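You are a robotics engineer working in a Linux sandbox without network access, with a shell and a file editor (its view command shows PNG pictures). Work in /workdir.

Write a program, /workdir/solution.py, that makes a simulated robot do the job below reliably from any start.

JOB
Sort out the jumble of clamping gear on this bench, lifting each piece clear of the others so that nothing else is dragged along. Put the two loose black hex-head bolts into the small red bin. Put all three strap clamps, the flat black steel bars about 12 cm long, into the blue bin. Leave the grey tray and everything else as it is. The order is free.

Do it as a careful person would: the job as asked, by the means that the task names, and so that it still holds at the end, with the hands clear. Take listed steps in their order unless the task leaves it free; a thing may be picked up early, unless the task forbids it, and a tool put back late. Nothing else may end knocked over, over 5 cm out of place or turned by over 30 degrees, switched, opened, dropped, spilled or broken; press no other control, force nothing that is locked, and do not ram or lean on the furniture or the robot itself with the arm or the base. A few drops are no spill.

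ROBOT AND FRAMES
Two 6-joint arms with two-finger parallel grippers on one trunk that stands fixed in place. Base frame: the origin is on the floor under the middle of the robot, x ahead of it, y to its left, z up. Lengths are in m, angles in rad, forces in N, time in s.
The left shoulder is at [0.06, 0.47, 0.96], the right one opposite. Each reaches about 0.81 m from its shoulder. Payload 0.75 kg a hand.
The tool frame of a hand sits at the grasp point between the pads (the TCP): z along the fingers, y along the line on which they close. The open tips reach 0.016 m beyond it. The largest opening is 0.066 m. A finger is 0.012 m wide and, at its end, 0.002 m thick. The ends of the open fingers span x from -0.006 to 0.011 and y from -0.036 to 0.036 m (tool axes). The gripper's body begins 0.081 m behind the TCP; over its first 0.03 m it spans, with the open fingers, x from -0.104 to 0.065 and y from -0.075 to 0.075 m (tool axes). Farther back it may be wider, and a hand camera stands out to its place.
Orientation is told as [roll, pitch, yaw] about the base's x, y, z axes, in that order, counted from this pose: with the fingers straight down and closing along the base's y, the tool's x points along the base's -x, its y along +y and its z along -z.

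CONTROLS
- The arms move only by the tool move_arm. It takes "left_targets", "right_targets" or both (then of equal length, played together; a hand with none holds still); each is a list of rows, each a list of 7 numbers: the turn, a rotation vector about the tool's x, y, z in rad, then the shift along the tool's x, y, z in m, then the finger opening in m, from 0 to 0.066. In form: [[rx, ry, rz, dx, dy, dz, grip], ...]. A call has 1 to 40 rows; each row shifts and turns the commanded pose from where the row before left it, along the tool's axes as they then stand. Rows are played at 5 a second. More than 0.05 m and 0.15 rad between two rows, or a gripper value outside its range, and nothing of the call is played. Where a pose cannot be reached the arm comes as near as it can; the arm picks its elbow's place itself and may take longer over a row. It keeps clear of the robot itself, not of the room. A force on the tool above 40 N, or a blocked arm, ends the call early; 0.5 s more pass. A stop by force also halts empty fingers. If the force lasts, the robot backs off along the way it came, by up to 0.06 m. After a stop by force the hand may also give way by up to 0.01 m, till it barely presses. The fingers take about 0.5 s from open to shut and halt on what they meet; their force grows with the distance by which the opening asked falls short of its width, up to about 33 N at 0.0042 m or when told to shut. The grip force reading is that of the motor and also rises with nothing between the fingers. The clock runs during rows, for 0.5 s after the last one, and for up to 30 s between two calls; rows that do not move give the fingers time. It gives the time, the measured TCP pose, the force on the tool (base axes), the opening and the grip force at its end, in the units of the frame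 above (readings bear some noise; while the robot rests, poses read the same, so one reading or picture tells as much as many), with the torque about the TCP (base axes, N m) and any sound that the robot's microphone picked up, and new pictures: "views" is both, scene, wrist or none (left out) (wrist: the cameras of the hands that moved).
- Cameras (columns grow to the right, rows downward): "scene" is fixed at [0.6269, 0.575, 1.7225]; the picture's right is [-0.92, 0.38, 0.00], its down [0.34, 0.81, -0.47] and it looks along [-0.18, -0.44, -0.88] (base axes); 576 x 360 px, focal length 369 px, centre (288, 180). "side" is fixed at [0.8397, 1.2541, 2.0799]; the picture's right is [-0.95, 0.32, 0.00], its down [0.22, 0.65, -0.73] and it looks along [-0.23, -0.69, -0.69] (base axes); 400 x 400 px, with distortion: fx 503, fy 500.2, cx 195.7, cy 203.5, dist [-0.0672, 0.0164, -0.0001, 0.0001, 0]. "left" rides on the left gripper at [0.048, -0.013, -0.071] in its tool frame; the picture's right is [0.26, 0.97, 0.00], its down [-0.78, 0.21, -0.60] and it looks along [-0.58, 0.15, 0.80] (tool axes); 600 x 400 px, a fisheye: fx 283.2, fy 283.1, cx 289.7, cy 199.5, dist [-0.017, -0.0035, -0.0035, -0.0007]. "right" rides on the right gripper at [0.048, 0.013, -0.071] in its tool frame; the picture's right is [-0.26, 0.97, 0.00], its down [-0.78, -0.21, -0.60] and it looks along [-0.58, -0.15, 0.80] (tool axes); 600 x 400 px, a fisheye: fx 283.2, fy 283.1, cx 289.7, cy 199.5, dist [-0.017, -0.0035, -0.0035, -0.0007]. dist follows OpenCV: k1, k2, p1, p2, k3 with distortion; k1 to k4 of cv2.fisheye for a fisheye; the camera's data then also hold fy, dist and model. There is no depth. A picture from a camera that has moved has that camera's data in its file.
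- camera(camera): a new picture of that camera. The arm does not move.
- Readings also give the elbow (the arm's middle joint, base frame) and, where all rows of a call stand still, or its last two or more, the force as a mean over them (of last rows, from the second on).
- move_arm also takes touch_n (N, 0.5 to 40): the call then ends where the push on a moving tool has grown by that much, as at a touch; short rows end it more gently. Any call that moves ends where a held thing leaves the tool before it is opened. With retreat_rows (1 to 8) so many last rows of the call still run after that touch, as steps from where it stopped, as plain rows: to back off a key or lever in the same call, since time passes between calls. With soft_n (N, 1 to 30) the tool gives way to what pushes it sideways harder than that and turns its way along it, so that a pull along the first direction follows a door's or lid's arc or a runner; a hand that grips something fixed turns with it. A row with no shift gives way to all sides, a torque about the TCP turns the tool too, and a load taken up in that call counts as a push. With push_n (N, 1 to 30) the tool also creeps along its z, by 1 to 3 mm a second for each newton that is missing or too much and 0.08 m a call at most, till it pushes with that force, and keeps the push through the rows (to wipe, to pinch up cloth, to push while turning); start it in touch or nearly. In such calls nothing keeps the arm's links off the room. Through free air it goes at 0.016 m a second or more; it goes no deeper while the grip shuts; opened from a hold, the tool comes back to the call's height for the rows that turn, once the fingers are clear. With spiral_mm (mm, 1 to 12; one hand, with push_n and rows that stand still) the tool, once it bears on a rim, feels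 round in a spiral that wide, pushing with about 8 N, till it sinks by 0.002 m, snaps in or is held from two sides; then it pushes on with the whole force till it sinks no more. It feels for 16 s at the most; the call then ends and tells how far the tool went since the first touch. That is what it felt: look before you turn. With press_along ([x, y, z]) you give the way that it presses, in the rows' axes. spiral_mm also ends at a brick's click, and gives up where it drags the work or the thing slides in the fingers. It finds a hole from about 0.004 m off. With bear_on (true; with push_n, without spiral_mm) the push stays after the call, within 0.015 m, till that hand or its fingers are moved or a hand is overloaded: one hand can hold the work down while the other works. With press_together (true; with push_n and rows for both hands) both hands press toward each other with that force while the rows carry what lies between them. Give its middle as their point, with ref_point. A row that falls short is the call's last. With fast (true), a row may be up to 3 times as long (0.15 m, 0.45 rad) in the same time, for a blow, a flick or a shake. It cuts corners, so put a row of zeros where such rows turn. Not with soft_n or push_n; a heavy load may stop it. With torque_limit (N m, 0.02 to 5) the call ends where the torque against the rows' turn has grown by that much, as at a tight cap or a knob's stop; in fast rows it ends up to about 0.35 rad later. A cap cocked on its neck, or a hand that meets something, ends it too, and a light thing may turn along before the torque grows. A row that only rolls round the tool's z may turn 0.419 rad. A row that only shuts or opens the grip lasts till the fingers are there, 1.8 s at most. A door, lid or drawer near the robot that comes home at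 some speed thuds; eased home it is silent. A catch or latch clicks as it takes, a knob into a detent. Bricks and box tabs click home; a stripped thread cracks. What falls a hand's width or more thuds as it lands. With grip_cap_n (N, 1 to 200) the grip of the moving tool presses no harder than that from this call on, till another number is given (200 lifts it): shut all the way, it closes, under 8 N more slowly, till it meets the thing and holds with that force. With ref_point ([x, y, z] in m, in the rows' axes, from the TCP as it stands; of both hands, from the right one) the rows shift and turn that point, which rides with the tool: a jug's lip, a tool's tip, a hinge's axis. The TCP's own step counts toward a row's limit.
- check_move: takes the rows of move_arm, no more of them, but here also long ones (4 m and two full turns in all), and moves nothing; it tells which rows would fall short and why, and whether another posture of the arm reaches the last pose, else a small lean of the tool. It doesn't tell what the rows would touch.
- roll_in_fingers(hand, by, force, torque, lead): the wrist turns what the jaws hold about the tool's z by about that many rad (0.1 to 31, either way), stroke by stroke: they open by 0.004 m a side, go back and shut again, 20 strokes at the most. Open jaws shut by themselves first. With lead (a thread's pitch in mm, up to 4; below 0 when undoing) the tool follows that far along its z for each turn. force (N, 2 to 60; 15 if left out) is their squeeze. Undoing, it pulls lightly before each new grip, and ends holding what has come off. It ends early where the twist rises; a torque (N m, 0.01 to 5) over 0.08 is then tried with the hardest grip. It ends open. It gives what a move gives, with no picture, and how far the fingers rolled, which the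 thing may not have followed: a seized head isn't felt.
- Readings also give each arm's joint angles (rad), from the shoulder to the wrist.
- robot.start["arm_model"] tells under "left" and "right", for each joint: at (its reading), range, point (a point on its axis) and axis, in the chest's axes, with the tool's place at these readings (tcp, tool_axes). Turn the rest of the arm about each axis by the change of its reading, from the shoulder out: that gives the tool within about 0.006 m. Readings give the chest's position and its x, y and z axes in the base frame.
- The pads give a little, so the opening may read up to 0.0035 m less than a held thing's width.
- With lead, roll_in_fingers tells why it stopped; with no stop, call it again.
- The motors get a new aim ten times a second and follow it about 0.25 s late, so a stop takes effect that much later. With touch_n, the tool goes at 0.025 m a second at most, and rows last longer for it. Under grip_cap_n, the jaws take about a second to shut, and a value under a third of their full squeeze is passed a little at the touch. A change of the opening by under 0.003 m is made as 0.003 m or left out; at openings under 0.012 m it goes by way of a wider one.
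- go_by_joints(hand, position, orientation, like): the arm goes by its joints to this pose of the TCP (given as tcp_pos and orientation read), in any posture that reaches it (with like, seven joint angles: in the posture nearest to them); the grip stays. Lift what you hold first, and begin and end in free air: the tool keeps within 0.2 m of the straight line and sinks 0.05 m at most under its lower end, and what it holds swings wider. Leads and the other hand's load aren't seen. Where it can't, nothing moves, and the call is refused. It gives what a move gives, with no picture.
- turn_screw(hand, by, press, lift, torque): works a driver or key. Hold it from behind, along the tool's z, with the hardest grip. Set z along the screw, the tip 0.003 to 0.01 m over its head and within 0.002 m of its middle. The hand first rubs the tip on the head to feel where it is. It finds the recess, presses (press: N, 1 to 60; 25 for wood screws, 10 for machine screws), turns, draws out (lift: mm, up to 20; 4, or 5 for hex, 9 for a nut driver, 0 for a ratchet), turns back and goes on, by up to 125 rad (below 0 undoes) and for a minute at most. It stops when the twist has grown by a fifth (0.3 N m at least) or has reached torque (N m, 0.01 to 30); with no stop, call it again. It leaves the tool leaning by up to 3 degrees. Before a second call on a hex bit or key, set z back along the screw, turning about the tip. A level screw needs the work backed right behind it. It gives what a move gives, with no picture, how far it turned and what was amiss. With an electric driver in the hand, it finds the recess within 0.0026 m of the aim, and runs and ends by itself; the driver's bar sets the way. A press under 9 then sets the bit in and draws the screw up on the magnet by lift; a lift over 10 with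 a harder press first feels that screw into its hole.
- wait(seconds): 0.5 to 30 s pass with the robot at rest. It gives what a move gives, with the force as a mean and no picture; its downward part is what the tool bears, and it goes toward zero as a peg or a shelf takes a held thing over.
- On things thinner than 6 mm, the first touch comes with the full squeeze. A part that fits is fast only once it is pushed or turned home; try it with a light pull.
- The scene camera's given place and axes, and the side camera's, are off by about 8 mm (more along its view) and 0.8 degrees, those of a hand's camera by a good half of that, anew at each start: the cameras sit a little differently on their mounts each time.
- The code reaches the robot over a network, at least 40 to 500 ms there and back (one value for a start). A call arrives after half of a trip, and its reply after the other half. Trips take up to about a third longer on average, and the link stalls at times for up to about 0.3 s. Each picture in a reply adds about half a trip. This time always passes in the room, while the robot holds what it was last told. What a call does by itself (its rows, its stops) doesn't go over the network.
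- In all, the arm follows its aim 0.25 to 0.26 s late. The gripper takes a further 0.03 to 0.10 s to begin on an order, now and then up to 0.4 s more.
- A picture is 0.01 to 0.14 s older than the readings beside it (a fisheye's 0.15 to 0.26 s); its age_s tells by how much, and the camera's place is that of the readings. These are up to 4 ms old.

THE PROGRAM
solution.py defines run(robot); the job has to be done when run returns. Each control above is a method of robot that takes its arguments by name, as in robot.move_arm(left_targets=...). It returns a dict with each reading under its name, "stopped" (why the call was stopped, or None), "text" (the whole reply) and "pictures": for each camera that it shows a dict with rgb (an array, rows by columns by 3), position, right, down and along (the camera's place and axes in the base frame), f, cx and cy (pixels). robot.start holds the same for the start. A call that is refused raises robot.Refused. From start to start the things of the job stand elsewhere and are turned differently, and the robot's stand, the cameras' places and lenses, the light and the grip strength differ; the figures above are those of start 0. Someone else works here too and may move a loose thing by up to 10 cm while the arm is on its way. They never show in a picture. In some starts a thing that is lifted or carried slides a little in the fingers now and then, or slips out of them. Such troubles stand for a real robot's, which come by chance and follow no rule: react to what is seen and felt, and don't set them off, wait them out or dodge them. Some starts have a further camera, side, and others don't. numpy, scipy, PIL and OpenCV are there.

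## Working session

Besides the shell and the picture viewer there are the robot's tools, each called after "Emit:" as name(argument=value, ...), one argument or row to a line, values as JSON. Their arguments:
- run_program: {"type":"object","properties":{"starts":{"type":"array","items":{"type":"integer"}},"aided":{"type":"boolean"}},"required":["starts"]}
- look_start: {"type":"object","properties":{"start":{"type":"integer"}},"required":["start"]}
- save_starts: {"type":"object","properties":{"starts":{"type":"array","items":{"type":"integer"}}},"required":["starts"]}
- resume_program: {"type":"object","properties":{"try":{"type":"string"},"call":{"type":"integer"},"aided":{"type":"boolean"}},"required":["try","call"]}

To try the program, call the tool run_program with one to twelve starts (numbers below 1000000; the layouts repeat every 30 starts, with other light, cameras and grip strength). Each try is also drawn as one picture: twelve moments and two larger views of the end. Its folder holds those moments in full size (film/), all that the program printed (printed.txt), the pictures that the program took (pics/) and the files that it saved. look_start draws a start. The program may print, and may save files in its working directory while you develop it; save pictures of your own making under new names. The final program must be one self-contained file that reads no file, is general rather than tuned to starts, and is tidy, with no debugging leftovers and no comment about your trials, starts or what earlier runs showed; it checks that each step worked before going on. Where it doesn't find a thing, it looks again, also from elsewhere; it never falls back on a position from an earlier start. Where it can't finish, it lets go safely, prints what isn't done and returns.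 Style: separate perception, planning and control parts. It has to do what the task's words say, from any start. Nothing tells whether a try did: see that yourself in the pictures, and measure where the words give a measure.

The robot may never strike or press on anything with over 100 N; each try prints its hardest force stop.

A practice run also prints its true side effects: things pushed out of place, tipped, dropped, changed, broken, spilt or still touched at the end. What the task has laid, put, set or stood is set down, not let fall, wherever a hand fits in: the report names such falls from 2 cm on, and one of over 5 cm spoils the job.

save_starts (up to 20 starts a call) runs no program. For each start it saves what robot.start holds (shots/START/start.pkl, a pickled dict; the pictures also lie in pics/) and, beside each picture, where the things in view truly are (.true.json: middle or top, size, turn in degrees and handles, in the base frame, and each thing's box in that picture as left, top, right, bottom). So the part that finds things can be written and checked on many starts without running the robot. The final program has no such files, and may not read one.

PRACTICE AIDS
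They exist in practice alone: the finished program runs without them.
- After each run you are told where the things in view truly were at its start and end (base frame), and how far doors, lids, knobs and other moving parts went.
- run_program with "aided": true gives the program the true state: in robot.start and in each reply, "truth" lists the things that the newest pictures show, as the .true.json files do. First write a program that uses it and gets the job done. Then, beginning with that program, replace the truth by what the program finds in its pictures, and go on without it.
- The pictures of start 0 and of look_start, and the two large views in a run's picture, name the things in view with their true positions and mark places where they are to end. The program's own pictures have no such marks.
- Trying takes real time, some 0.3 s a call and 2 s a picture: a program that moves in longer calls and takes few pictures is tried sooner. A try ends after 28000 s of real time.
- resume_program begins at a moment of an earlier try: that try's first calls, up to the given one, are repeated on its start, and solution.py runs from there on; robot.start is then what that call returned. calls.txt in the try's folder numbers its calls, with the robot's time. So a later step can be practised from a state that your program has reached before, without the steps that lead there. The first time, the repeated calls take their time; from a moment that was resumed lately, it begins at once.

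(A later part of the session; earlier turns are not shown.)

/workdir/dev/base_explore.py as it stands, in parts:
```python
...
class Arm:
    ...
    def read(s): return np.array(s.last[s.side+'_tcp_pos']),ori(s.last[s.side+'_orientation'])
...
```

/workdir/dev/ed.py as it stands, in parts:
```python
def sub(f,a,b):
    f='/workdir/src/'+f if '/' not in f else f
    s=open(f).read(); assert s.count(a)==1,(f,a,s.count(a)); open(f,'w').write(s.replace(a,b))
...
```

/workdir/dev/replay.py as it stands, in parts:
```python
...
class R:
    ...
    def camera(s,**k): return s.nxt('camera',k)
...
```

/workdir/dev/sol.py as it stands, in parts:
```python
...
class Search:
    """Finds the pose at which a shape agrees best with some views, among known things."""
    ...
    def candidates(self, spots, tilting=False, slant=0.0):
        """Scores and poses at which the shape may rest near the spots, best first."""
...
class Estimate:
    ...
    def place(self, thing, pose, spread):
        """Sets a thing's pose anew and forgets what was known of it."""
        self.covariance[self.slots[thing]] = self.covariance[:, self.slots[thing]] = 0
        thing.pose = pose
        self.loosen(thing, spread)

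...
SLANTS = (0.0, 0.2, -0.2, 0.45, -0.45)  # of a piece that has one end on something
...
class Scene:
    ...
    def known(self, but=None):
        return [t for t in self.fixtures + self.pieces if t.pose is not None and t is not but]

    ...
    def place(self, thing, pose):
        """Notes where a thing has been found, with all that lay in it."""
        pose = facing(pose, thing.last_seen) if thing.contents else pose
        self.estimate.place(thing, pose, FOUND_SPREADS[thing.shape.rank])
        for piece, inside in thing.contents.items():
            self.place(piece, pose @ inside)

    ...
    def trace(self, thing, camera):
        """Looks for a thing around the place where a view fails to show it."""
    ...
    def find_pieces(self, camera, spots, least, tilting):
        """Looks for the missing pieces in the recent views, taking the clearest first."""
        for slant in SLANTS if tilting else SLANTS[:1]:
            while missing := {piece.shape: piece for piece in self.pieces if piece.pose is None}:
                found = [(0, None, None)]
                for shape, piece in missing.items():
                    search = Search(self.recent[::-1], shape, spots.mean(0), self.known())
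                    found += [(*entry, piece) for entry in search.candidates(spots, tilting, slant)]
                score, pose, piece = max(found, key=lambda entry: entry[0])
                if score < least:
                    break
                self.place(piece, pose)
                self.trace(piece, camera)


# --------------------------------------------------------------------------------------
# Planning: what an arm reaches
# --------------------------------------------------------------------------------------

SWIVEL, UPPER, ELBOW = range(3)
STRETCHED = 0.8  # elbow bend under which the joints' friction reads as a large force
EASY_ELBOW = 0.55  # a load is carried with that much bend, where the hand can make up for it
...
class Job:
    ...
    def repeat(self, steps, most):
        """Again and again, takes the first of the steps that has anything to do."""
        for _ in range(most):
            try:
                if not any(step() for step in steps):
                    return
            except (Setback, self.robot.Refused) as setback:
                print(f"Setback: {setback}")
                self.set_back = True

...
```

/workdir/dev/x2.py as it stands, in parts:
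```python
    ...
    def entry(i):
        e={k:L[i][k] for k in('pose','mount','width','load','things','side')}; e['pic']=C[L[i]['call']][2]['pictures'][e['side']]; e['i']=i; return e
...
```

```bash
cd /workdir && cat src/64_route.py src/66_place.py src/68_grasp.py
```

```text
# --------------------------------------------------------------------------------------
# Planning: routes
# --------------------------------------------------------------------------------------

CARRY_HEIGHTS = BENCH_TOP + np.array([0.086, 0.098, 0.112])  # of the lowest point of hand and load
HEIGHT_COSTS = np.array([1.4, 0.4, 0.0])
CLUTTER_HEIGHT = BENCH_TOP + 0.08  # the other things on the bench stay below it
CEILING = BENCH_TOP + 0.4  # the tapping arm's bars run above it
REAR = 0.08  # the robot's own body stands behind it
BEST_SIGHT = unit(np.array([-0.32, 0.0, 0.95]))  # from a hand's camera, clear of the fingers
DRAWN_IN, PARKED = (0.42, 1.75), (0.42, 1.5)  # upper arm and elbow
TUCKED_IN = (0.3, 1.85, 0.0, 1.1, 1.5)  # all joints but the swivel
DETOUR = np.array([0.5, 0.4, 0.5, 0.8, 0.6, 1.5])  # how far each joint strays on a detour
ROUTE_LEANS = np.linspace(-0.48, 0.48, 9)
HOPELESS = 15.0  # a plan of this cost is not tried
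FINGER_EDGES = FINGER.corners[[(0, 3), (2, 4), (1, 5), (1, 6)], :]
FINGER_POINTS = np.vstack([np.linspace(*edge, 17) for edge in FINGER_EDGES]
                          + [FINGER.points[FINGER.points[:, 2] < -0.038][::2]])


def finger_points(side, offsets):
    return (FINGER_POINTS + np.multiply.outer(offsets, [[0.0, 1.0, 0.0]])) * (1, side, 1)


def hand_points(opening, load=None):
    """Points on the edges of the hand and of its load, in the tool's frame."""
    parts = [HAND.points, HAND.corners] + [finger_points(side, opening / 2) for side in (1, -1)]
    if load is not None:
        shape = load.shape
        spine = np.linspace(*shape.ends, 14)
        parts.append(carry(load.pose, np.vstack([shape.corners, shape.points[::2], spine])))
    return np.vstack(parts)


def top_of(thing):
    return carry(thing.pose, thing.shape.corners)[:, 2].max()


def crowding(points, obstacles):
    """A cost for each cloud of points: 0 in the open, 1 at a touch, steep beyond."""
    cost, flat = np.zeros(points.shape[:-2]), points.reshape(-1, 3)
    columns = np.ascontiguousarray(flat.T)
    for thing in obstacles:
        bulk, margin = thing.shape.bulk, thing.shape.margin
        corners = carry(thing.pose, bulk.corners).T
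        near = ((columns > corners.min(1, keepdims=True) - margin)
                & (columns < corners.max(1, keepdims=True) + margin)).all(0)
        gaps = np.full(len(flat), margin)
        gaps[near] = bulk.distance(carry(inverse(thing.pose), flat[near]), margin)
        gap = gaps.reshape(points.shape[:-1]).min(-1)
        cost += ((1 - gap / margin) ** 2 - 1500 * np.minimum(gap, 0)) * margin / 0.008
    return cost


def low_body_cost(poses):
    """A cost for tool poses that bring the hand's body down among the things on the bench."""
    return (np.maximum(CLUTTER_HEIGHT - lowest(poses, HAND.corners), 0) / 0.035) ** 2


def dense(corners, step=0.07):
    """A path of joint angles through corners, in small steps."""
    parts = [np.linspace(a, b, int(np.abs(b - a).max() / step) + 2)[1:]
             for a, b in zip(corners, corners[1:])]
    return np.vstack([corners[0]] + parts)


def plumb_path(arm, poses, heights, least_upper=-np.inf):
    """Joint angles at heights straight above tool poses."""
    above = shifted(poses[..., None, :, :], np.multiply.outer(heights, UP))
    return arm.with_upper_arm(arm.joints(above), least_upper)


def over(arm, pose, opening, obstacles):
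    """The postures straight above a pose, up to the travelling height or, if cramped, nearly so."""
    rise = CARRY_HEIGHTS[0] - lowest(pose, hand_points(opening))
    path = plumb_path(arm, pose, np.linspace(0, rise, 9))
    costs = crowding(arm.swept(path[6:], hand_points(FULL_OPENING)), obstacles) + (0.8, 0.4, 0)
    return path[:7 + costs.argmin()]


def least_upper_for(shape, joints):
    """The shoulder can hold and lower a heavy load at a distance, but it cannot raise it."""
    return joints[..., UPPER] if shape.heavy else -np.inf


def cheapest_track(costs):
    """A column for each row, beginning and ending by the middle one and never skipping any."""
    columns, middle = np.arange(costs.shape[1]), costs.shape[1] // 2
    totals, track = [1e9 * (columns != middle)], [middle]
    for row in np.minimum(costs, 1e6):
        totals.append(row + minimum_filter1d(totals[-1], 3))
    for total in totals[:0:-1]:
        track.append(np.where(abs(columns - track[-1]) < 2, total, np.inf).argmin())
    return track[:0:-1]


def raised_path(arm, corners, points, obstacles, leans):
    """The way through some postures, raised above all that is on the bench.

    Where that gives more room, the hand takes on one of the leans.
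    """
    path = np.pad(dense(corners), ((len(leans) // 3,), (0,)), "edge")
    layers = np.tile(path[:, None, None], (1, len(leans), len(CARRY_HEIGHTS), 1))
    layers = arm.leaning(layers, layers[..., UPPER], layers[..., ELBOW], leans[:, None])
    poses = arm.tool_pose(path)
    levels, places = lowest(poses, points), poses[:, :2, 3]
    gone, to_go = np.linalg.norm(places - places[[0, -1], None], axis=-1)
    ramps = np.maximum(0.024 - 0.5 * gone, CARRY_HEIGHTS[0] - levels[-1] - 0.25 * to_go).clip(0)
    heights = np.maximum(CARRY_HEIGHTS - np.outer(ramps, (1, 0, 0)), levels[:, None])
    for _ in range(3):
        layers = arm.raised(layers, heights[:, None] - lowest(arm.tool_pose(layers), points))
    costs = HEIGHT_COSTS + arm.strain(layers) + crowding(arm.swept(layers, points[::3]), obstacles)
    track = np.arange(len(path)), cheapest_track(costs.min(2) + 2.5 * np.abs(leans))
    path = layers[(*track, minimum_filter1d(costs[track].argmin(1), 3))]
    return dense(arm.stepped(dense([corners[0], *path, corners[-1]])))


def path_cost(arm, path, points, obstacles):
    """A cost for coming near things, going astray and tilting; infinite beyond the arm's reach."""
    if arm.leeway(path).min() < min(arm.leeway(path[0]), 0) - 0.02:
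        return np.inf
    swept = arm.swept(path, points)
    tops, backs = swept[:, :len(points), 2].max(1), swept[:, :len(points), 0].min(1)
    astray = np.maximum(tops - max(tops[0], CEILING), 3 * (min(backs[0], REAR) - backs))
    costs = crowding(swept, obstacles) + 40 * astray.clip(0)
    tilts = angle_of(-arm.tool_axes(path)[:, 2, 2])
    costs += 6 * np.maximum(tilts - max(tilts[0], tilts[-1], 0.8), 0) ** 2
    unavoidable = max(costs[0] - 3, 0)
    return costs.max() - unavoidable + 0.5 * costs.mean()


def swung_in(arm, start, goal):
    """Two postures just beyond the ends of a way, with the hand leaning toward the shoulder."""
    ends = np.array([start, goal])
    ends[:, SWIVEL] += 0.15 * np.sign(ends[:, SWIVEL] - ends[::-1, SWIVEL])
    lean = np.pi + 0.2 - np.angle(arm.hand_in_plane(ends)) % (2 * np.pi)
    return arm.leaning(ends, *np.outer(start[1:3], (1, 1)), lean)


def plain_vias(arm, start, goal, heavy):
    """Pairs of postures to pass on a way: straight on, or swivelling at one reach."""
    vias = [np.linspace(start, goal, 4)[1:3]]
    for reach in [start[1:3], goal[1:3]] + ([] if heavy else [DRAWN_IN]):
        vias.append(np.array([np.r_[end[0], reach, end[3:]] for end in (start, goal)]))
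    return vias + ([swung_in(arm, start, goal)] if heavy else [])


def plan_route(arm, start, goal, opening, obstacles, load=None, detours=0):
    """The cost and path of the best way between two postures. If it is tight, detours are tried."""
    points, heavy = hand_points(opening, load), load and load.shape.heavy
    plain = plain_vias(arm, start, goal, heavy)
    best_cost, best_path, best_vias = np.inf, None, plain[0]
    random = np.random.default_rng(0)
    for rank in range(len(plain) + detours):
        is_plain = rank < len(plain)
        handicap = 0.15 * rank if is_plain else 9.0 if load else 0.8
        if best_cost < handicap + 0.15:
            break
        if is_plain:
            vias = plain[rank]
        else:
            parent = best_vias if rank % 3 else plain[random.integers(len(plain))]
            vias = parent + random.normal(size=(2, 6)) * DETOUR * random.random(6) ** 2
            if heavy:
                vias[:, UPPER] = np.sort(vias[:, UPPER]).clip(start[UPPER], goal[UPPER])
        corners = [start, *vias, goal]
        winding = (np.abs(np.diff(corners, axis=0)).sum(0) - np.abs(goal - start)).sum()
        for leans in (np.zeros(1), ROUTE_LEANS):
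            path = raised_path(arm, corners, points, obstacles, leans)
            cost = path_cost(arm, path, points, obstacles) + 0.1 * winding + handicap
            if cost < best_cost:
                best_cost, best_path, best_vias = cost, path, vias
            if best_cost < 2 or not is_plain:
                break
    return best_cost, best_path


def plan_unfold(arm, now, obstacles):
    """The way for an arm that is folded back: round to where its elbow has most room, and up."""
    def cost(path):
        tightness = crowding(arm.swept(path, hand_points(FULL_OPENING)), obstacles).max()
        return tightness + np.ptp(path[:, SWIVEL])

    swivels = np.sign(arm.shoulder[1]) * np.linspace(-0.6, 1.2, 7)  # from inward to outward
    return min((dense([now, np.r_[swivel, now[1:]], np.r_[swivel, TUCKED_IN],
                       np.r_[swivels[0], TUCKED_IN]]) for swivel in swivels), key=cost)


def plan_park(arm, obstacles):
    """A posture near the shoulder with room all round."""
    swivels = -np.sign(arm.shoulder[1]) * np.array([0.15, -0.15, 0.3, 0.45])
    postures = arm.with_wrist(swivels, *np.outer(PARKED, np.ones(4)), FINGERS_DOWN)
    swept, room = arm.swept(postures, hand_points(FULL_OPENING)), np.full(4, 0.06)
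    for thing in obstacles:
        gaps = thing.shape.bulk.distance(carry(inverse(thing.pose), swept), 0.06)
        room = np.minimum(room, gaps.min(1))
    return postures[room.argmax()]


def plan_look(arm, now, camera, spots, obstacles, earlier):
    """A posture from which the camera sees most of the spots anew, or None."""
    centre = spots.mean(0)
    bearing = np.arctan2(*(centre - arm.shoulder)[1::-1])
    swing, pitch, spin, distance = combinations(
        (-0.5, 0, 0.5), (0, 0.25, 0.5, 0.75), (-0.8, -0.4, 0, 0.4, 0.8), (0.19, 0.24, 0.3, 0.4))
    axes = about(2, bearing + swing) @ about(1, -pitch) @ about(2, spin) @ FINGERS_DOWN
    ahead = camera.mount[:3, 3] + distance[:, None] * BEST_SIGHT
    poses = make_pose(centre, axes) @ make_pose(-ahead)
    joints, points, eyes = arm.joints(poses), hand_points(FULL_OPENING), poses @ camera.mount
    shown = camera.view.shows(camera.view.pixels(carry(inverse(eyes), spots))).mean(1)
    costs = (arm.strain(joints) + 3 * crowding(arm.swept(joints, points[::3]), obstacles)
             + 5 * (1 - shown + distance) + 2 * pitch ** 2 + 0.05 * np.abs(joints - now).sum(-1))
    for eye in earlier:
        costs += 3 * np.exp(-((eyes[:, :3, 3] - eye) ** 2).sum(1) / 0.08 ** 2)
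    heights = carry(poses, points)[..., 2]
    costs[(heights.min(1) < CARRY_HEIGHTS[1]) | (heights.max(1) > CEILING)] = np.inf
    costs[joints[:, ELBOW] < 0.6] = np.inf
    for i in np.argsort(costs)[:6]:
        if (costs[i] < HOPELESS
                and plan_route(arm, now, joints[i], FULL_OPENING, obstacles)[0] < HOPELESS / 4):
            return joints[i]
    return None
# --------------------------------------------------------------------------------------
# Planning: places in a bin
# --------------------------------------------------------------------------------------

# Each kind of way down: the hand's outward lean at the floor, its further lean at the rim,
# and how far it sinks while it shifts across.
WAY_KINDS = box((0.0, 0.13, 0.26), (0.0, 0.2), (0.0, 0.034))
RELEASE_PLAY = 0.011  # by how much the fingers open to let go
NO_LANE = 9.0  # the cost of leaving a piece no room in its bin

Carry = collections.namedtuple("Carry", "cost route way_down")


def lanes_in(shape, size):
    """Where pieces of a size can lie side by side in a bin, with room for the fingers.

    Each row holds: pattern, lane, x, y, yaw. The lanes of one pattern fit beside each other.
    """
    inner, rows = 2 * (shape.half - WALL), []
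    pitch, border = size[1] + 0.016, size[1] / 2 + 0.026
    patterns = itertools.product((0, 1), (2, 3, 4), np.linspace(-0.34, 0.34, 5))
    for pattern, (way, count, skew) in enumerate(patterns):
        slack = (inner[1 - way] - (count - 1) * pitch - 2 * border) / (count + 1)
        if not -0.002 < slack < 0.016:
            continue
        free = (inner[way] - size[0]) / 2 - 0.011
        alongs = np.linspace(0, free, 1 + round(free / 0.025))
        for lane, along, flip in itertools.product(range(count), {*alongs, *-alongs}, (0, np.pi)):
            across = (lane - (count - 1) / 2) * (pitch + slack)
            x, y = np.roll((along, across), way)
            rows.append((pattern, lane, x, y, way * np.pi / 2 + flip + skew))
    return np.array(rows)


def ways_down(arm, load, target, lanes, floor, least_upper):
    """Postures from above a bin's rim down to each spot, by all the kinds of way there are.

    A slanted way enters over the pattern's nearest spot and shifts across under the rim.
    """
    corners = carry(load.lie, load.shape.corners)
    middle = (corners.min(0) + corners.max(0)) / 2
    spots = target.pose @ make_pose(lanes[:, 2:5] * (1, 1, 0), about(2, lanes[:, 4]))
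    outward = spots[:, :3, 3] - arm.shoulder
    same_pattern = lanes[:, :1] == lanes[:, 0]
    nearest = np.where(same_pattern, np.linalg.norm(outward, axis=1), np.inf).argmin(1)
    lean, entry_lean, dip = WAY_KINDS.T[..., None]
    shares, progress = np.array([(1, 0.85, 0.45, 0, 0), (0, 0.55, 0.9, 1, 100)])
    levels = np.maximum(CARRY_HEIGHTS[0] - np.where(dip > 0, dip, 0.057) * progress, floor)
    leans = lean + entry_lean * (levels - floor) / (CARRY_HEIGHTS[0] - floor)
    shifts = (outward[nearest] - outward)[:, None, None] * ((dip > 0) * shares)[..., None]
    turns = unit(np.cross(outward, UP))[:, None, None] * leans[..., None]
    upright = spots @ make_pose(-middle) @ load.lie @ inverse(load.pose)
    poses = reached = nudged(upright[:, None, None], np.concatenate([shifts, turns], -1))
    for _ in range(5):
        misses = levels - lowest(reached, carry(load.pose, load.shape.corners))
        poses = shifted(poses, np.multiply.outer(misses, UP))
        ways = arm.with_upper_arm(arm.joints(poses), least_upper)
        ways = arm.with_elbow(ways, np.minimum(ways[..., -1:, ELBOW], EASY_ELBOW))
        reached = arm.tool_pose(ways)
    return ways.reshape(-1, len(shares), 6)


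def awkwardness(arm, ways, load, floor):
    """A cost for each way down: for straining the arm, and for leaving the load high or tilted."""
    poses, kinds = arm.tool_pose(ways), np.tile(WAY_KINDS, (len(ways) // len(WAY_KINDS), 1))
    lying = poses[:, -1] @ load.pose @ inverse(load.lie)
    fall = lying[:, 2, 3] + lowest(load.lie, load.shape.corners) - floor
    swing = np.ptp(ways, axis=1).max(-1)
    stretching = np.ptp(np.minimum(ways[:, :-1, ELBOW], STRETCHED), axis=1) * (kinds[:, 2] > 0)
    return ((arm.strain(ways) + low_body_cost(poses)).max(-1) + (fall / 0.012) ** 2
            + 12 * (1 - lying[:, 2, 2]) + kinds @ (0, 2, 9) + 60 * stretching
            + np.where(swing < 1.0, swing ** 2, np.inf))


def costs_left_over(keys, lane_of, costs, to_follow):
    """For each way down, what it will cost the pieces to follow to take the lanes beside it."""
    lane_costs = np.array([costs[lane_of == i].min(initial=NO_LANE) for i in range(len(keys))])
    left_over = np.zeros(len(costs))
    for i, (pattern, lane) in enumerate(keys):
        others = sorted(lane_costs[(keys[:, 0] == pattern) & (keys[:, 1] != lane)])
        left_over[lane_of == i] = 0.5 * sum((others + [NO_LANE] * to_follow)[:to_follow])
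    return left_over


def place_options(arm, start, load, width, target, obstacles, to_follow, floor):
    """Ways down into a bin, with their costs and those that they leave to the pieces to follow.

    The latter no longer count for a way at whose top the hand has arrived.
    """
    lanes = lanes_in(target.shape, np.ptp(carry(load.lie, load.shape.corners), axis=0))
    ways = ways_down(arm, load, target, lanes, floor, least_upper_for(load.shape, start))
    change = np.abs(ways[:, 0] - start).sum(-1)
    costs = awkwardness(arm, ways, load, floor) + 0.05 * change ** 2

    keys, lane_of = np.unique(lanes[:, :2].repeat(len(WAY_KINDS), 0), axis=0, return_inverse=True)
    points = hand_points(width + RELEASE_PLAY / 2, load)
    kept = np.flatnonzero(costs < min(costs.min() + 5, HOPELESS))
    rough = crowding(arm.swept(ways[kept][:, (0, 3, 4)], points[::8]), obstacles).max(-1)
    order = kept[np.argsort(costs[kept] + rough)]
    kept = np.concatenate([order[lane_of[order] == lane][:5] for lane in range(len(keys))])
    costs = costs[kept] + crowding(arm.swept(ways[kept], points), obstacles).max(-1)
    left_over = costs_left_over(keys, lane_of[kept], costs, to_follow)
    return costs, (left_over + 1.2) * np.minimum(change[kept] / 0.6, 1), ways[kept]


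def plan_carry(arm, start, load, width, target, obstacles, to_follow, detours=0):
    """The best Carry that brings a load into its bin, or None.

    Only where the bin's floor has no room is the load laid on what is there already.
    """
    tops = [top_of(thing) + 0.002 for thing in obstacles
            if thing.shape is load.shape and lies_in(thing, target)]
    for storey, floor in enumerate([BENCH_TOP + FLOOR] + sorted(tops)[-1:]):
        costs, left_over, ways = place_options(
            arm, start, load, width, target, obstacles, to_follow, floor)
        totals = np.where(costs < HOPELESS, costs + left_over, np.inf)
        best = Carry(np.inf, None, None)
        for i in np.argsort(totals)[:8]:
            if totals[i] < best.cost - 1.5:
                cost, route = plan_route(arm, start, ways[i, 0], width, obstacles, load, detours)
                if cost < HOPELESS and cost + totals[i] < best.cost:
                    best = Carry(cost + totals[i], route, ways[i])
        if best.route is not None:
            return best._replace(cost=best.cost + storey * HOPELESS)
    return None


def up_to_rim(arm, route, load, target):
    """A long route only as far as a container's rim, where it pays to look again."""
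    poses = arm.tool_pose(route)
    corners = carry(inverse(target.pose) @ poses @ load.pose, load.shape.corners)
    near = np.argmax((np.abs(corners[..., :2]) - target.shape.half).max(-1).min(-1) < 0.025)
    return route[:near] if gap_between(poses[0], poses[near])[0] > 0.07 else route
# --------------------------------------------------------------------------------------
# Planning: grasps
# --------------------------------------------------------------------------------------

TIP_BEYOND_GRIP = 0.007
FIRM_DEPTH = 0.013  # how far the fingers have to reach down a piece to carry it
TIGHT, TOO_TIGHT = 9.0, 20.0  # costs from which a grasp is put off, or not tried at all
PLAYS = np.array([0.004, 0.006, 0.009, 0.012])  # gaps between an open finger and the piece


class Load:
    """A piece in the fingers. pose is in the tool's frame, lie in the piece's upright frame."""

    def __init__(self, piece, pose, lie):
        self.piece, self.shape, self.pose, self.lie = piece, piece.shape, pose, lie


class Grasp:
    """One way to take a piece. pose is that of the open hand in the piece's frame.

    A shallow grasp beside a wall serves only to ease the piece out, along the tool's y.
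    """

    def __init__(self, cost, shut_pose, width, depth, plays, load):
        self.cost, self.width, self.depth, self.load = cost, width, depth, load
        self.ease_out = (depth < FIRM_DEPTH) * np.sign(plays[0] - plays[1]) * 0.017
        plays = np.minimum(plays, plays.min() + 0.004)
        self.pose = shut_pose @ make_pose((0, (plays[0] - plays[1]) / 2, 0))
        self.opening = width + plays.sum()


def from_the_top(pieces):
    """The pieces in groups: those that lean on something, then the clamps, then the bolts."""
    def depth(piece):
        lies_flat = piece.pose[2, 3] < settled(piece.shape, piece.pose)[2, 3] + 0.008
        return lies_flat, not piece.shape.heavy

    return [list(group) for _, group in itertools.groupby(sorted(pieces, key=depth), depth)]


def upright_frame(pose):
    """A frame at a lying piece: x along it, y across the faces to grip, z up."""
    side = min(pose[:3, 1:3].T, key=lambda axis: abs(axis[2]))
    along = min(pose[:3, 0], np.cross(pose[:3, 0], side), key=lambda axis: abs(axis[2]))
    side = side * np.copysign(1, np.cross(along, side)[2])
    return make_pose(pose[:3, 3], np.c_[along, side, np.cross(along, side)])


def holds_on(shape, lie):
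    """All ways to hold a piece, in its upright frame.

    Gives their costs and depths, the tool's poses as the fingers shut, and its poses once the
    piece has come square to them.
    """
    waist = carry(lie, shape.waist)
    top, bottom = waist[:, 2].max(), lowest(lie, shape.corners) + 0.0025
    deepest = max(top - 0.021, bottom)
    tips, stations, steep = [deepest], [0], 0.4
    if shape.heavy:
        tips += [z for z in top - (0.016, 0.01, 0.007) if z > deepest + 0.003]
        stations, steep = (-0.015, 0, 0.015), 0.24  # a flat face tips under a sideways lean
    flip, pitch, roll, tip, station = combinations(
        (0, np.pi), np.linspace(-0.77, 0.77, 15), np.linspace(-steep, steep, 5), tips, stations)
    level = np.maximum(tip, bottom + 0.02 * roll ** 2) + TIP_BEYOND_GRIP  # one finger leans lower
    centres = waist.mean(0) * (1, 1, 0) + np.c_[station, 0 * tip, level]
    square = about(2, flip) @ FINGERS_DOWN @ about(1, pitch)
    shut, held = (make_pose(centres, axes) @ make_pose(-GRIP_POINT)
                  for axes in (about(0, roll) @ square, square))
    costs = (0.8 * pitch ** 2 + 0.7 * (roll / steep) ** 2 + 130 * (tip - deepest)
             + 70 * np.abs(station))
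    return costs, top - tip, shut, held


def as_met(thing, piece):
    """A thing as it is to fingers at a piece: they cannot be on the other side of a thin wall."""
    if thing.shape.rank != CONTAINER:
        return thing
    shape = thing.shape.from_inside if lies_in(piece, thing) else thing.shape.from_outside
    return Thing(thing.name, shape, thing.pose)


def finger_room(poses, side, width, ground, obstacles):
    """For each tool pose, the cost of the room that one finger has, and the play to give it."""
    points = carry(poses[:, None], finger_points(side, width / 2 + PLAYS))
    grounded = np.maximum(ground + 0.001 - points[..., 2].min(-1), 0)
    tightness = (crowding(points, obstacles).cumsum(-1) + 2 * (1 - PLAYS / PLAYS[-1]) ** 2
                 + (grounded / 0.004) ** 2)
    return tightness.min(-1), PLAYS[tightness.argmin(-1)]


def grasp_options(arm, piece, obstacles):
    """Grasps that the arm reaches and can lift from, best first, and few of each attitude."""
    frame = upright_frame(piece.pose)
    lie = inverse(frame) @ piece.pose
    width = np.ptp(carry(lie, piece.shape.waist)[:, 1])
    ground = frame[2, 3] + lowest(lie, piece.shape.corners)
    costs, depths, shut, held = holds_on(piece.shape, lie)
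    poses = frame @ shut
    joints = arm.joints(poses)
    lifts = plumb_path(arm, poses, [0.025, 0.05], least_upper_for(piece.shape, joints[:, None]))
    costs = costs + arm.strain(joints) + arm.strain(lifts).max(-1)
    reached = np.isfinite(costs)
    costs, depths, poses, held, lifts = (v[reached] for v in (costs, depths, poses, held, lifts))

    plays, around = np.zeros((len(poses), 2)), [as_met(thing, piece) for thing in obstacles]
    for finger, side in enumerate((1, -1)):
        tightness, plays[:, finger] = finger_room(poses, side, width, ground, around)
        costs += tightness
    costs[(depths < FIRM_DEPTH) & (plays[:, 0] == plays[:, 1])] = np.inf
    body = carry(np.concatenate([poses[:, None], arm.tool_pose(lifts[:, -1:])], 1), HAND.points)
    costs = costs + crowding(body, obstacles + [piece]).max(-1) + low_body_cost(poses)

    counts = collections.Counter()
    for i in np.argsort(costs):
        attitude = held[i, :3, :3].tobytes()
        counts[attitude] += 1
        if counts[attitude] <= 3:
            load = Load(piece, inverse(held[i]) @ lie, lie)
            yield Grasp(costs[i], inverse(piece.pose) @ poses[i], width, depths[i], plays[i], load)


def way_in(arm, piece, grasp, heights):
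    """The postures at heights over a grasp: plumb along flat faces, else as the fingers lean."""
    pose = piece.pose @ grasp.pose
    up = UP if piece.shape.heavy else UP - pose[2, 1] * pose[:3, 1]
    return arm.joints(shifted(pose, np.outer(heights, up / up[2])))


def plan_lift(arm, pose, load, obstacles):
    """The way up from a grasp, which begins by drawing the piece away from its neighbours."""
    shifts = np.vstack([(0, 0), ring(0.004, 8), ring(0.008, 8)]) @ levelled(pose)[:3, :2].T
    points = carry(shifted(pose, shifts + 0.008 * UP), hand_points(0.02, load))
    shift = shifts[np.argmin(crowding(points, obstacles) + 3 * np.abs(shifts).sum(1))]
    return plumb_path(arm, shifted(pose, shift), np.linspace(0.006, 0.05, 5),
                      least_upper_for(load.shape, arm.joints(pose)))


def plan_grasp(arm, now, piece, target, obstacles, to_follow, failed):
    """The grasp that serves best for the whole way of a piece into its bin, or None."""
    best_cost, best, tried = np.inf, None, [grasp.pose for grasp in failed]
    for grasp in grasp_options(arm, piece, obstacles):
        good_enough = best_cost < grasp.cost + 0.35 * len(tried) + 1.2 < HOPELESS
        if good_enough or grasp.cost > min(best_cost, TOO_TIGHT):
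            break
        pose = piece.pose @ grasp.pose
        eased = shifted(piece.pose, grasp.ease_out * pose[:3, 1] * (1, 1, 0))
        if any(within(grasp.pose, other, 0.012, 0.13) for other in tried):
            continue
        if grasp.ease_out and any(overlaps(piece.shape, eased, other) for other in obstacles):
            continue
        tried.append(grasp.pose)
        above = over(arm, pose, grasp.opening, obstacles)[-1]
        tightness = (crowding(arm.swept(above, hand_points(FULL_OPENING)), obstacles)
                     + arm.strain(above))
        if tightness >= HOPELESS / 2:
            continue
        lifted = plan_lift(arm, pose, grasp.load, obstacles)[-1]
        if plan := plan_carry(arm, lifted, grasp.load, grasp.width, target, obstacles, to_follow):
            cost = grasp.cost + tightness + plan.cost + 0.05 * np.abs(above - now).sum()
            if cost < best_cost:
                best_cost, best = cost, grasp
    return best
```

```bash
cd /workdir && export OMP_NUM_THREADS=1 && PYTHONPATH=dev python3 - <<'EOF'
from ed import *
sub('src/50_scene.py','''        """Looks for the missing pieces in the recent views, taking the clearest first."""
        for slant in SLANTS if tilting else SLANTS[:1]:
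            while missing := {piece.shape: piece for piece in self.pieces if piece.pose is None}:
                found = [(0, None, None)]
                for shape, piece in missing.items():
                    search = Search(self.recent[::-1], shape, spots.mean(0), self.known())
                    found += [(*entry, piece) for entry in search.candidates(spots, tilting, slant)]
                score, pose, piece = max(found, key=lambda entry: entry[0])
                if score < least:
                    break
                self.place(piece, pose)
                self.trace(piece, camera)
''','''        """Looks for the missing pieces in the recent views, taking the clearest first.

        Once the newest view belies what has been found, the older ones no longer count.
        """
        views = self.recent[::-1]
        for slant in SLANTS if tilting else SLANTS[:1]:
            for _ in self.pieces:
                missing = {piece.shape: piece for piece in self.pieces if piece.pose is None}
                found = [(0, None, None)]
                for shape, piece in missing.items():
                    search = Search(views, shape, spots.mean(0), self.known())
                    found += [(*entry, piece) for entry in search.candidates(spots, tilting, slant)]
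                score, pose, piece = max(found, key=lambda entry: entry[0])
                if score < least:
                    break
                self.place(piece, pose)
                self.trace(piece, camera)
                if piece.pose is None:
                    views = [camera.view]
''')
sub('src/90_job.py','''            except (Setback, self.robot.Refused) as setback:
                print(f"Setback: {setback}")
''','''            except Exception as setback:  # also a refused call, or a fit or plan that broke down
                print(f"{type(setback).__name__}: {setback}")
''')
EOF
dev/build.sh dev/sol.py; dev/build.sh solution.py; awk 'length>100' solution.py; python3 -c "import ast;ast.parse(open('solution.py').read())"; cat dev/fake.py | head -80; cat dev/f3.sh; cat dev/inbin.py
```

```text
"""kinematic harness: real Job logic + planners, perfect perception. usage: fake.py mode starts..."""
from tools import *
import sol,time,io,contextlib
PC=sol.plan_carry
class R:
    class Refused(Exception): pass
def simulate(s,change=None,verbose=False):
    r=R(); r.start=start(s); job=Job(r); sc=job.scene; A=true_things(truth(s)); info=dict(beam=1,q3=9,picks=0,bin=1,piece=1,lean=0,tilt=0,cost=[]); 
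    if change: info['change']=change(A,np.random.default_rng(s))
    def ff():
        for t in sc.fixtures+sc.pieces:
            a=next(a for a in A if a.shape is t.shape); A.remove(a); t.pose=a.pose
    sc.find_fixtures=ff
    for w in job.workers:
        def mk(w):
            h=w.hand
            def follow(path,pace=BRISK,may_touch=False):
                if h.load and may_touch and lowest(h.arm.tool_pose(path[-1])@h.load.pose,h.load.shape.corners)<BENCH_TOP+.002: return .005*UP
                p=dense(h.paced(path,pace)); h.joints=p[-1]; h.reading=h.motors.tool_pose(p[-1])
                if not h.load and h.opening>0: h.width=h.opening
                P=h.arm.swept(p,hand_points(h.width,h.load)); g=lambda t:t.shape.bulk.distance(carry(inverse(t.pose),P),.05).min(-1)
                b=np.min([BEAM.distance(carry(inverse(shifted(B,np.r_[d,0])),P),.05).min(-1) for d in [(0,0)] for B in (sc.beam.pose,sc.beam.pose@SECOND_BEAM)],0)
                if b.min()<b[0]-.001: info[h.side]=min(info.get(h.side,1),b.min())
                info['chuck']=min(info.get('chuck',1),*[CHUCK.distance(carry(inverse(sc.beam.pose@c),P),.05).min() for _,c in BESIDE_BEAM[1:]])
                info['q3']=min(info['q3'],p[:,2].min()); info['bin']=min(info['bin'],g(sc.blue_bin).min(),g(sc.red_bin).min())
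                for t in sc.pieces:
                    if lies_in(t,job.targets[t]) and h.load: info['piece']=min(info['piece'],g(t).min())
                if h.load: info['lean']=max(info['lean'],np.arccos((h.arm.tool_pose(p)@h.load.pose@inverse(h.load.lie))[:,2,2].min().clip(-1,1)))
                if verbose: print('  ',h.side,len(p),I(h.pose[:3,3]),I(p[-1]),I(b.min()))
                return np.zeros(3)
            def grip(o): h.opening=o; h.width=o or w.gw
            h.follow,h.grip=follow,grip; w.look=lambda:None; tk=w.take; lg=w.let_go
            def take(p,g):
                if verbose: print('take',I(p.pose[:3,3]),(p.pose@g.pose)[2,:2],I([g.opening,g.depth]))
                w.gw=g.width; info['picks']+=1; info['cost'].append(round(float(g.cost),1)); tk(p,g)
            def let_go(): info['tilt']=max(info['tilt'],np.arccos((h.pose@h.load.pose@inverse(h.load.lie))[2,2].clip(-1,1))); lg()
            w.take,w.let_go=take,let_go
            if change: w.camera.pose=nudged(w.camera.pose,np.random.default_rng(s).normal(size=6)*spread_of(.003,.04))
        mk(w)
    def pc(*a,**k):
        r=PC(*a,**k)
        if job.active.hand.load and (not info['cost'] or not isinstance(info['cost'][-1],str)): info['cost'].append('%.0f'%r[0] if r else '-')
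        return r
    sol.plan_carry=pc
    o=io.StringIO(); t0=time.time()
    with contextlib.redirect_stdout(sys.stdout if verbose else o): job.run()
    print(s,'chuck',I(info['chuck']),'beam %d,%d q3 %.2f bin %d pc %d lean %.2f tilt %.2f'%(1e3*info.get('left',.05),1e3*info.get('right',.05),info['q3'],1e3*info['bin'],1e3*info['piece'],info['lean'],info['tilt']),''.join('>'+c if isinstance(c,str) else ' %.0f'%c for c in info['cost']),info.get('change',''),'%.0fs'%(time.time()-t0),*sorted({l[:42] for l in o.getvalue().splitlines()}),flush=True)
    return job
def mover(shapes):
    def f(A,rng):
        tray=next(a for a in A if a.shape is TRAY); t=rng.choice([a for a in A if a.shape in shapes])
        for _ in range(200):
            d=np.r_[ring(rng.uniform(.03,.1),1,rng.uniform(0,6.3))[0],0]; p=shifted(t.pose,d); c=carry(p,t.shape.corners)-tray.pose[:3,3]
            if c[:,0].min()<-.103 or abs(c[:,1]).max()>.45: continue
            if all(a.shape.distance(carry(inverse(a.pose)@shifted(p,.004*UP),t.shape.points),.01).min()>.002 for a in A if a is not t): break
        else: return 'none'
        t.pose=p; return t.name[:9]+str(I(d[:2]))
    return f
def jitter(A,rng):
    for a in A: a.pose=nudged(a.pose,rng.normal(size=6)*np.array([.003,.003,0,0,0,.012])*(0 if a.shape in (CLAMP,BOLT,TRAY) else 1))
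    return ''
def wall(dirs):
    def f(A,rng):
        tray=next(a for a in A if a.shape is TRAY); blue=next(a for a in A if a.shape is BLUE_BIN)
        for k,c in enumerate(a for a in A if a.shape is CLAMP): c.pose=blue.pose@make_pose((0,.04*(k-1),0))@CLAMP.lies[0]
        d=dirs[rng.integers(len(dirs))]; b=max((a for a in A if a.shape is BOLT),key=lambda a:a.pose[0,3]*d[0])
        yaw=np.pi/2*(d[1]==0 or (d[0]!=0 and rng.integers(2)))+np.pi*rng.integers(2)+rng.uniform(-.25,.25)
        if rng.random()<.25: yaw=rng.uniform(0,6.3)
        p=make_pose(tray.pose[:3,3]+[rng.uniform(-.03,.03),rng.uniform(-.08,0),0],about(2,yaw))@BOLT.lies[0]; slack=rng.choice([.001,-.003,-.008])
        for ax in (0,1):
            v=np.eye(3)[ax]*d[ax]*.0005
            while d[ax] and (np.abs(carry(inverse(tray.pose)@shifted(p,v),BOLT.corners)[:,:2])<TRAY.half-WALL+slack).all(): p=shifted(p,v)
        b.pose=p; o=next(a for a in A if a.shape is BOLT and a is not b)
        if np.linalg.norm(o.pose[:3,3]-p[:3,3])<.06: o.pose=shifted(o.pose,(0,.09,0))
        return '%s %d'%(I((p-tray.pose)[:2,3]),np.degrees(yaw))
    return f
if __name__=='__main__':
    ch={'n':None,'j':jitter,'bin':mover([BLUE_BIN]),'red':mover([RED_BIN]),'piece':mover([CLAMP,BOLT]),'far':wall([(1,0),(1,0),(1,-1)]),'wall':wall([(-1,0),(0,-1),(-1,-1)])}[sys.argv[1]]
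    for s in map(int,sys.argv[2:]): simulate(s,ch)
#!/bin/bash
# f3.sh mode starts... : harness on two cores
cd /workdir; dev/build.sh dev/sol.py; cd dev; export OMP_NUM_THREADS=1; m=$1; shift
echo "$@" | xargs -n1 -P2 python3 fake.py $m 2>&1 | sort -n -s -k1,1
import numpy as np,sys
# line: start  red x y yaw  b b  blue x y yaw  c c c
for l in sys.stdin:
    v=list(map(float,l.split())); out=[]
    for (x,y,a),pts,half in ((v[1:4],v[4:8],(.051,.066)),(v[8:11],v[11:17],(.0785,.106))):
        a=np.radians(a); R=np.array([[np.cos(a),-np.sin(a)],[np.sin(a),np.cos(a)]])
        out.append(((half-np.abs((np.reshape(pts,(-1,2))-(x,y))@R)).min(1)*1e3).round().astype(int).tolist())
    print(int(v[0]),'mm inside the nearest wall: bolts',out[0],'clamps',out[1])
```

```bash
cd /workdir && rm -rf dev/src_036 && cp -r src dev/src_036 && cp solution.py dev/safe_036.py && md5sum solution.py
```

```text
6ff61269067f6e16ff58ae876e71756c  solution.py
```

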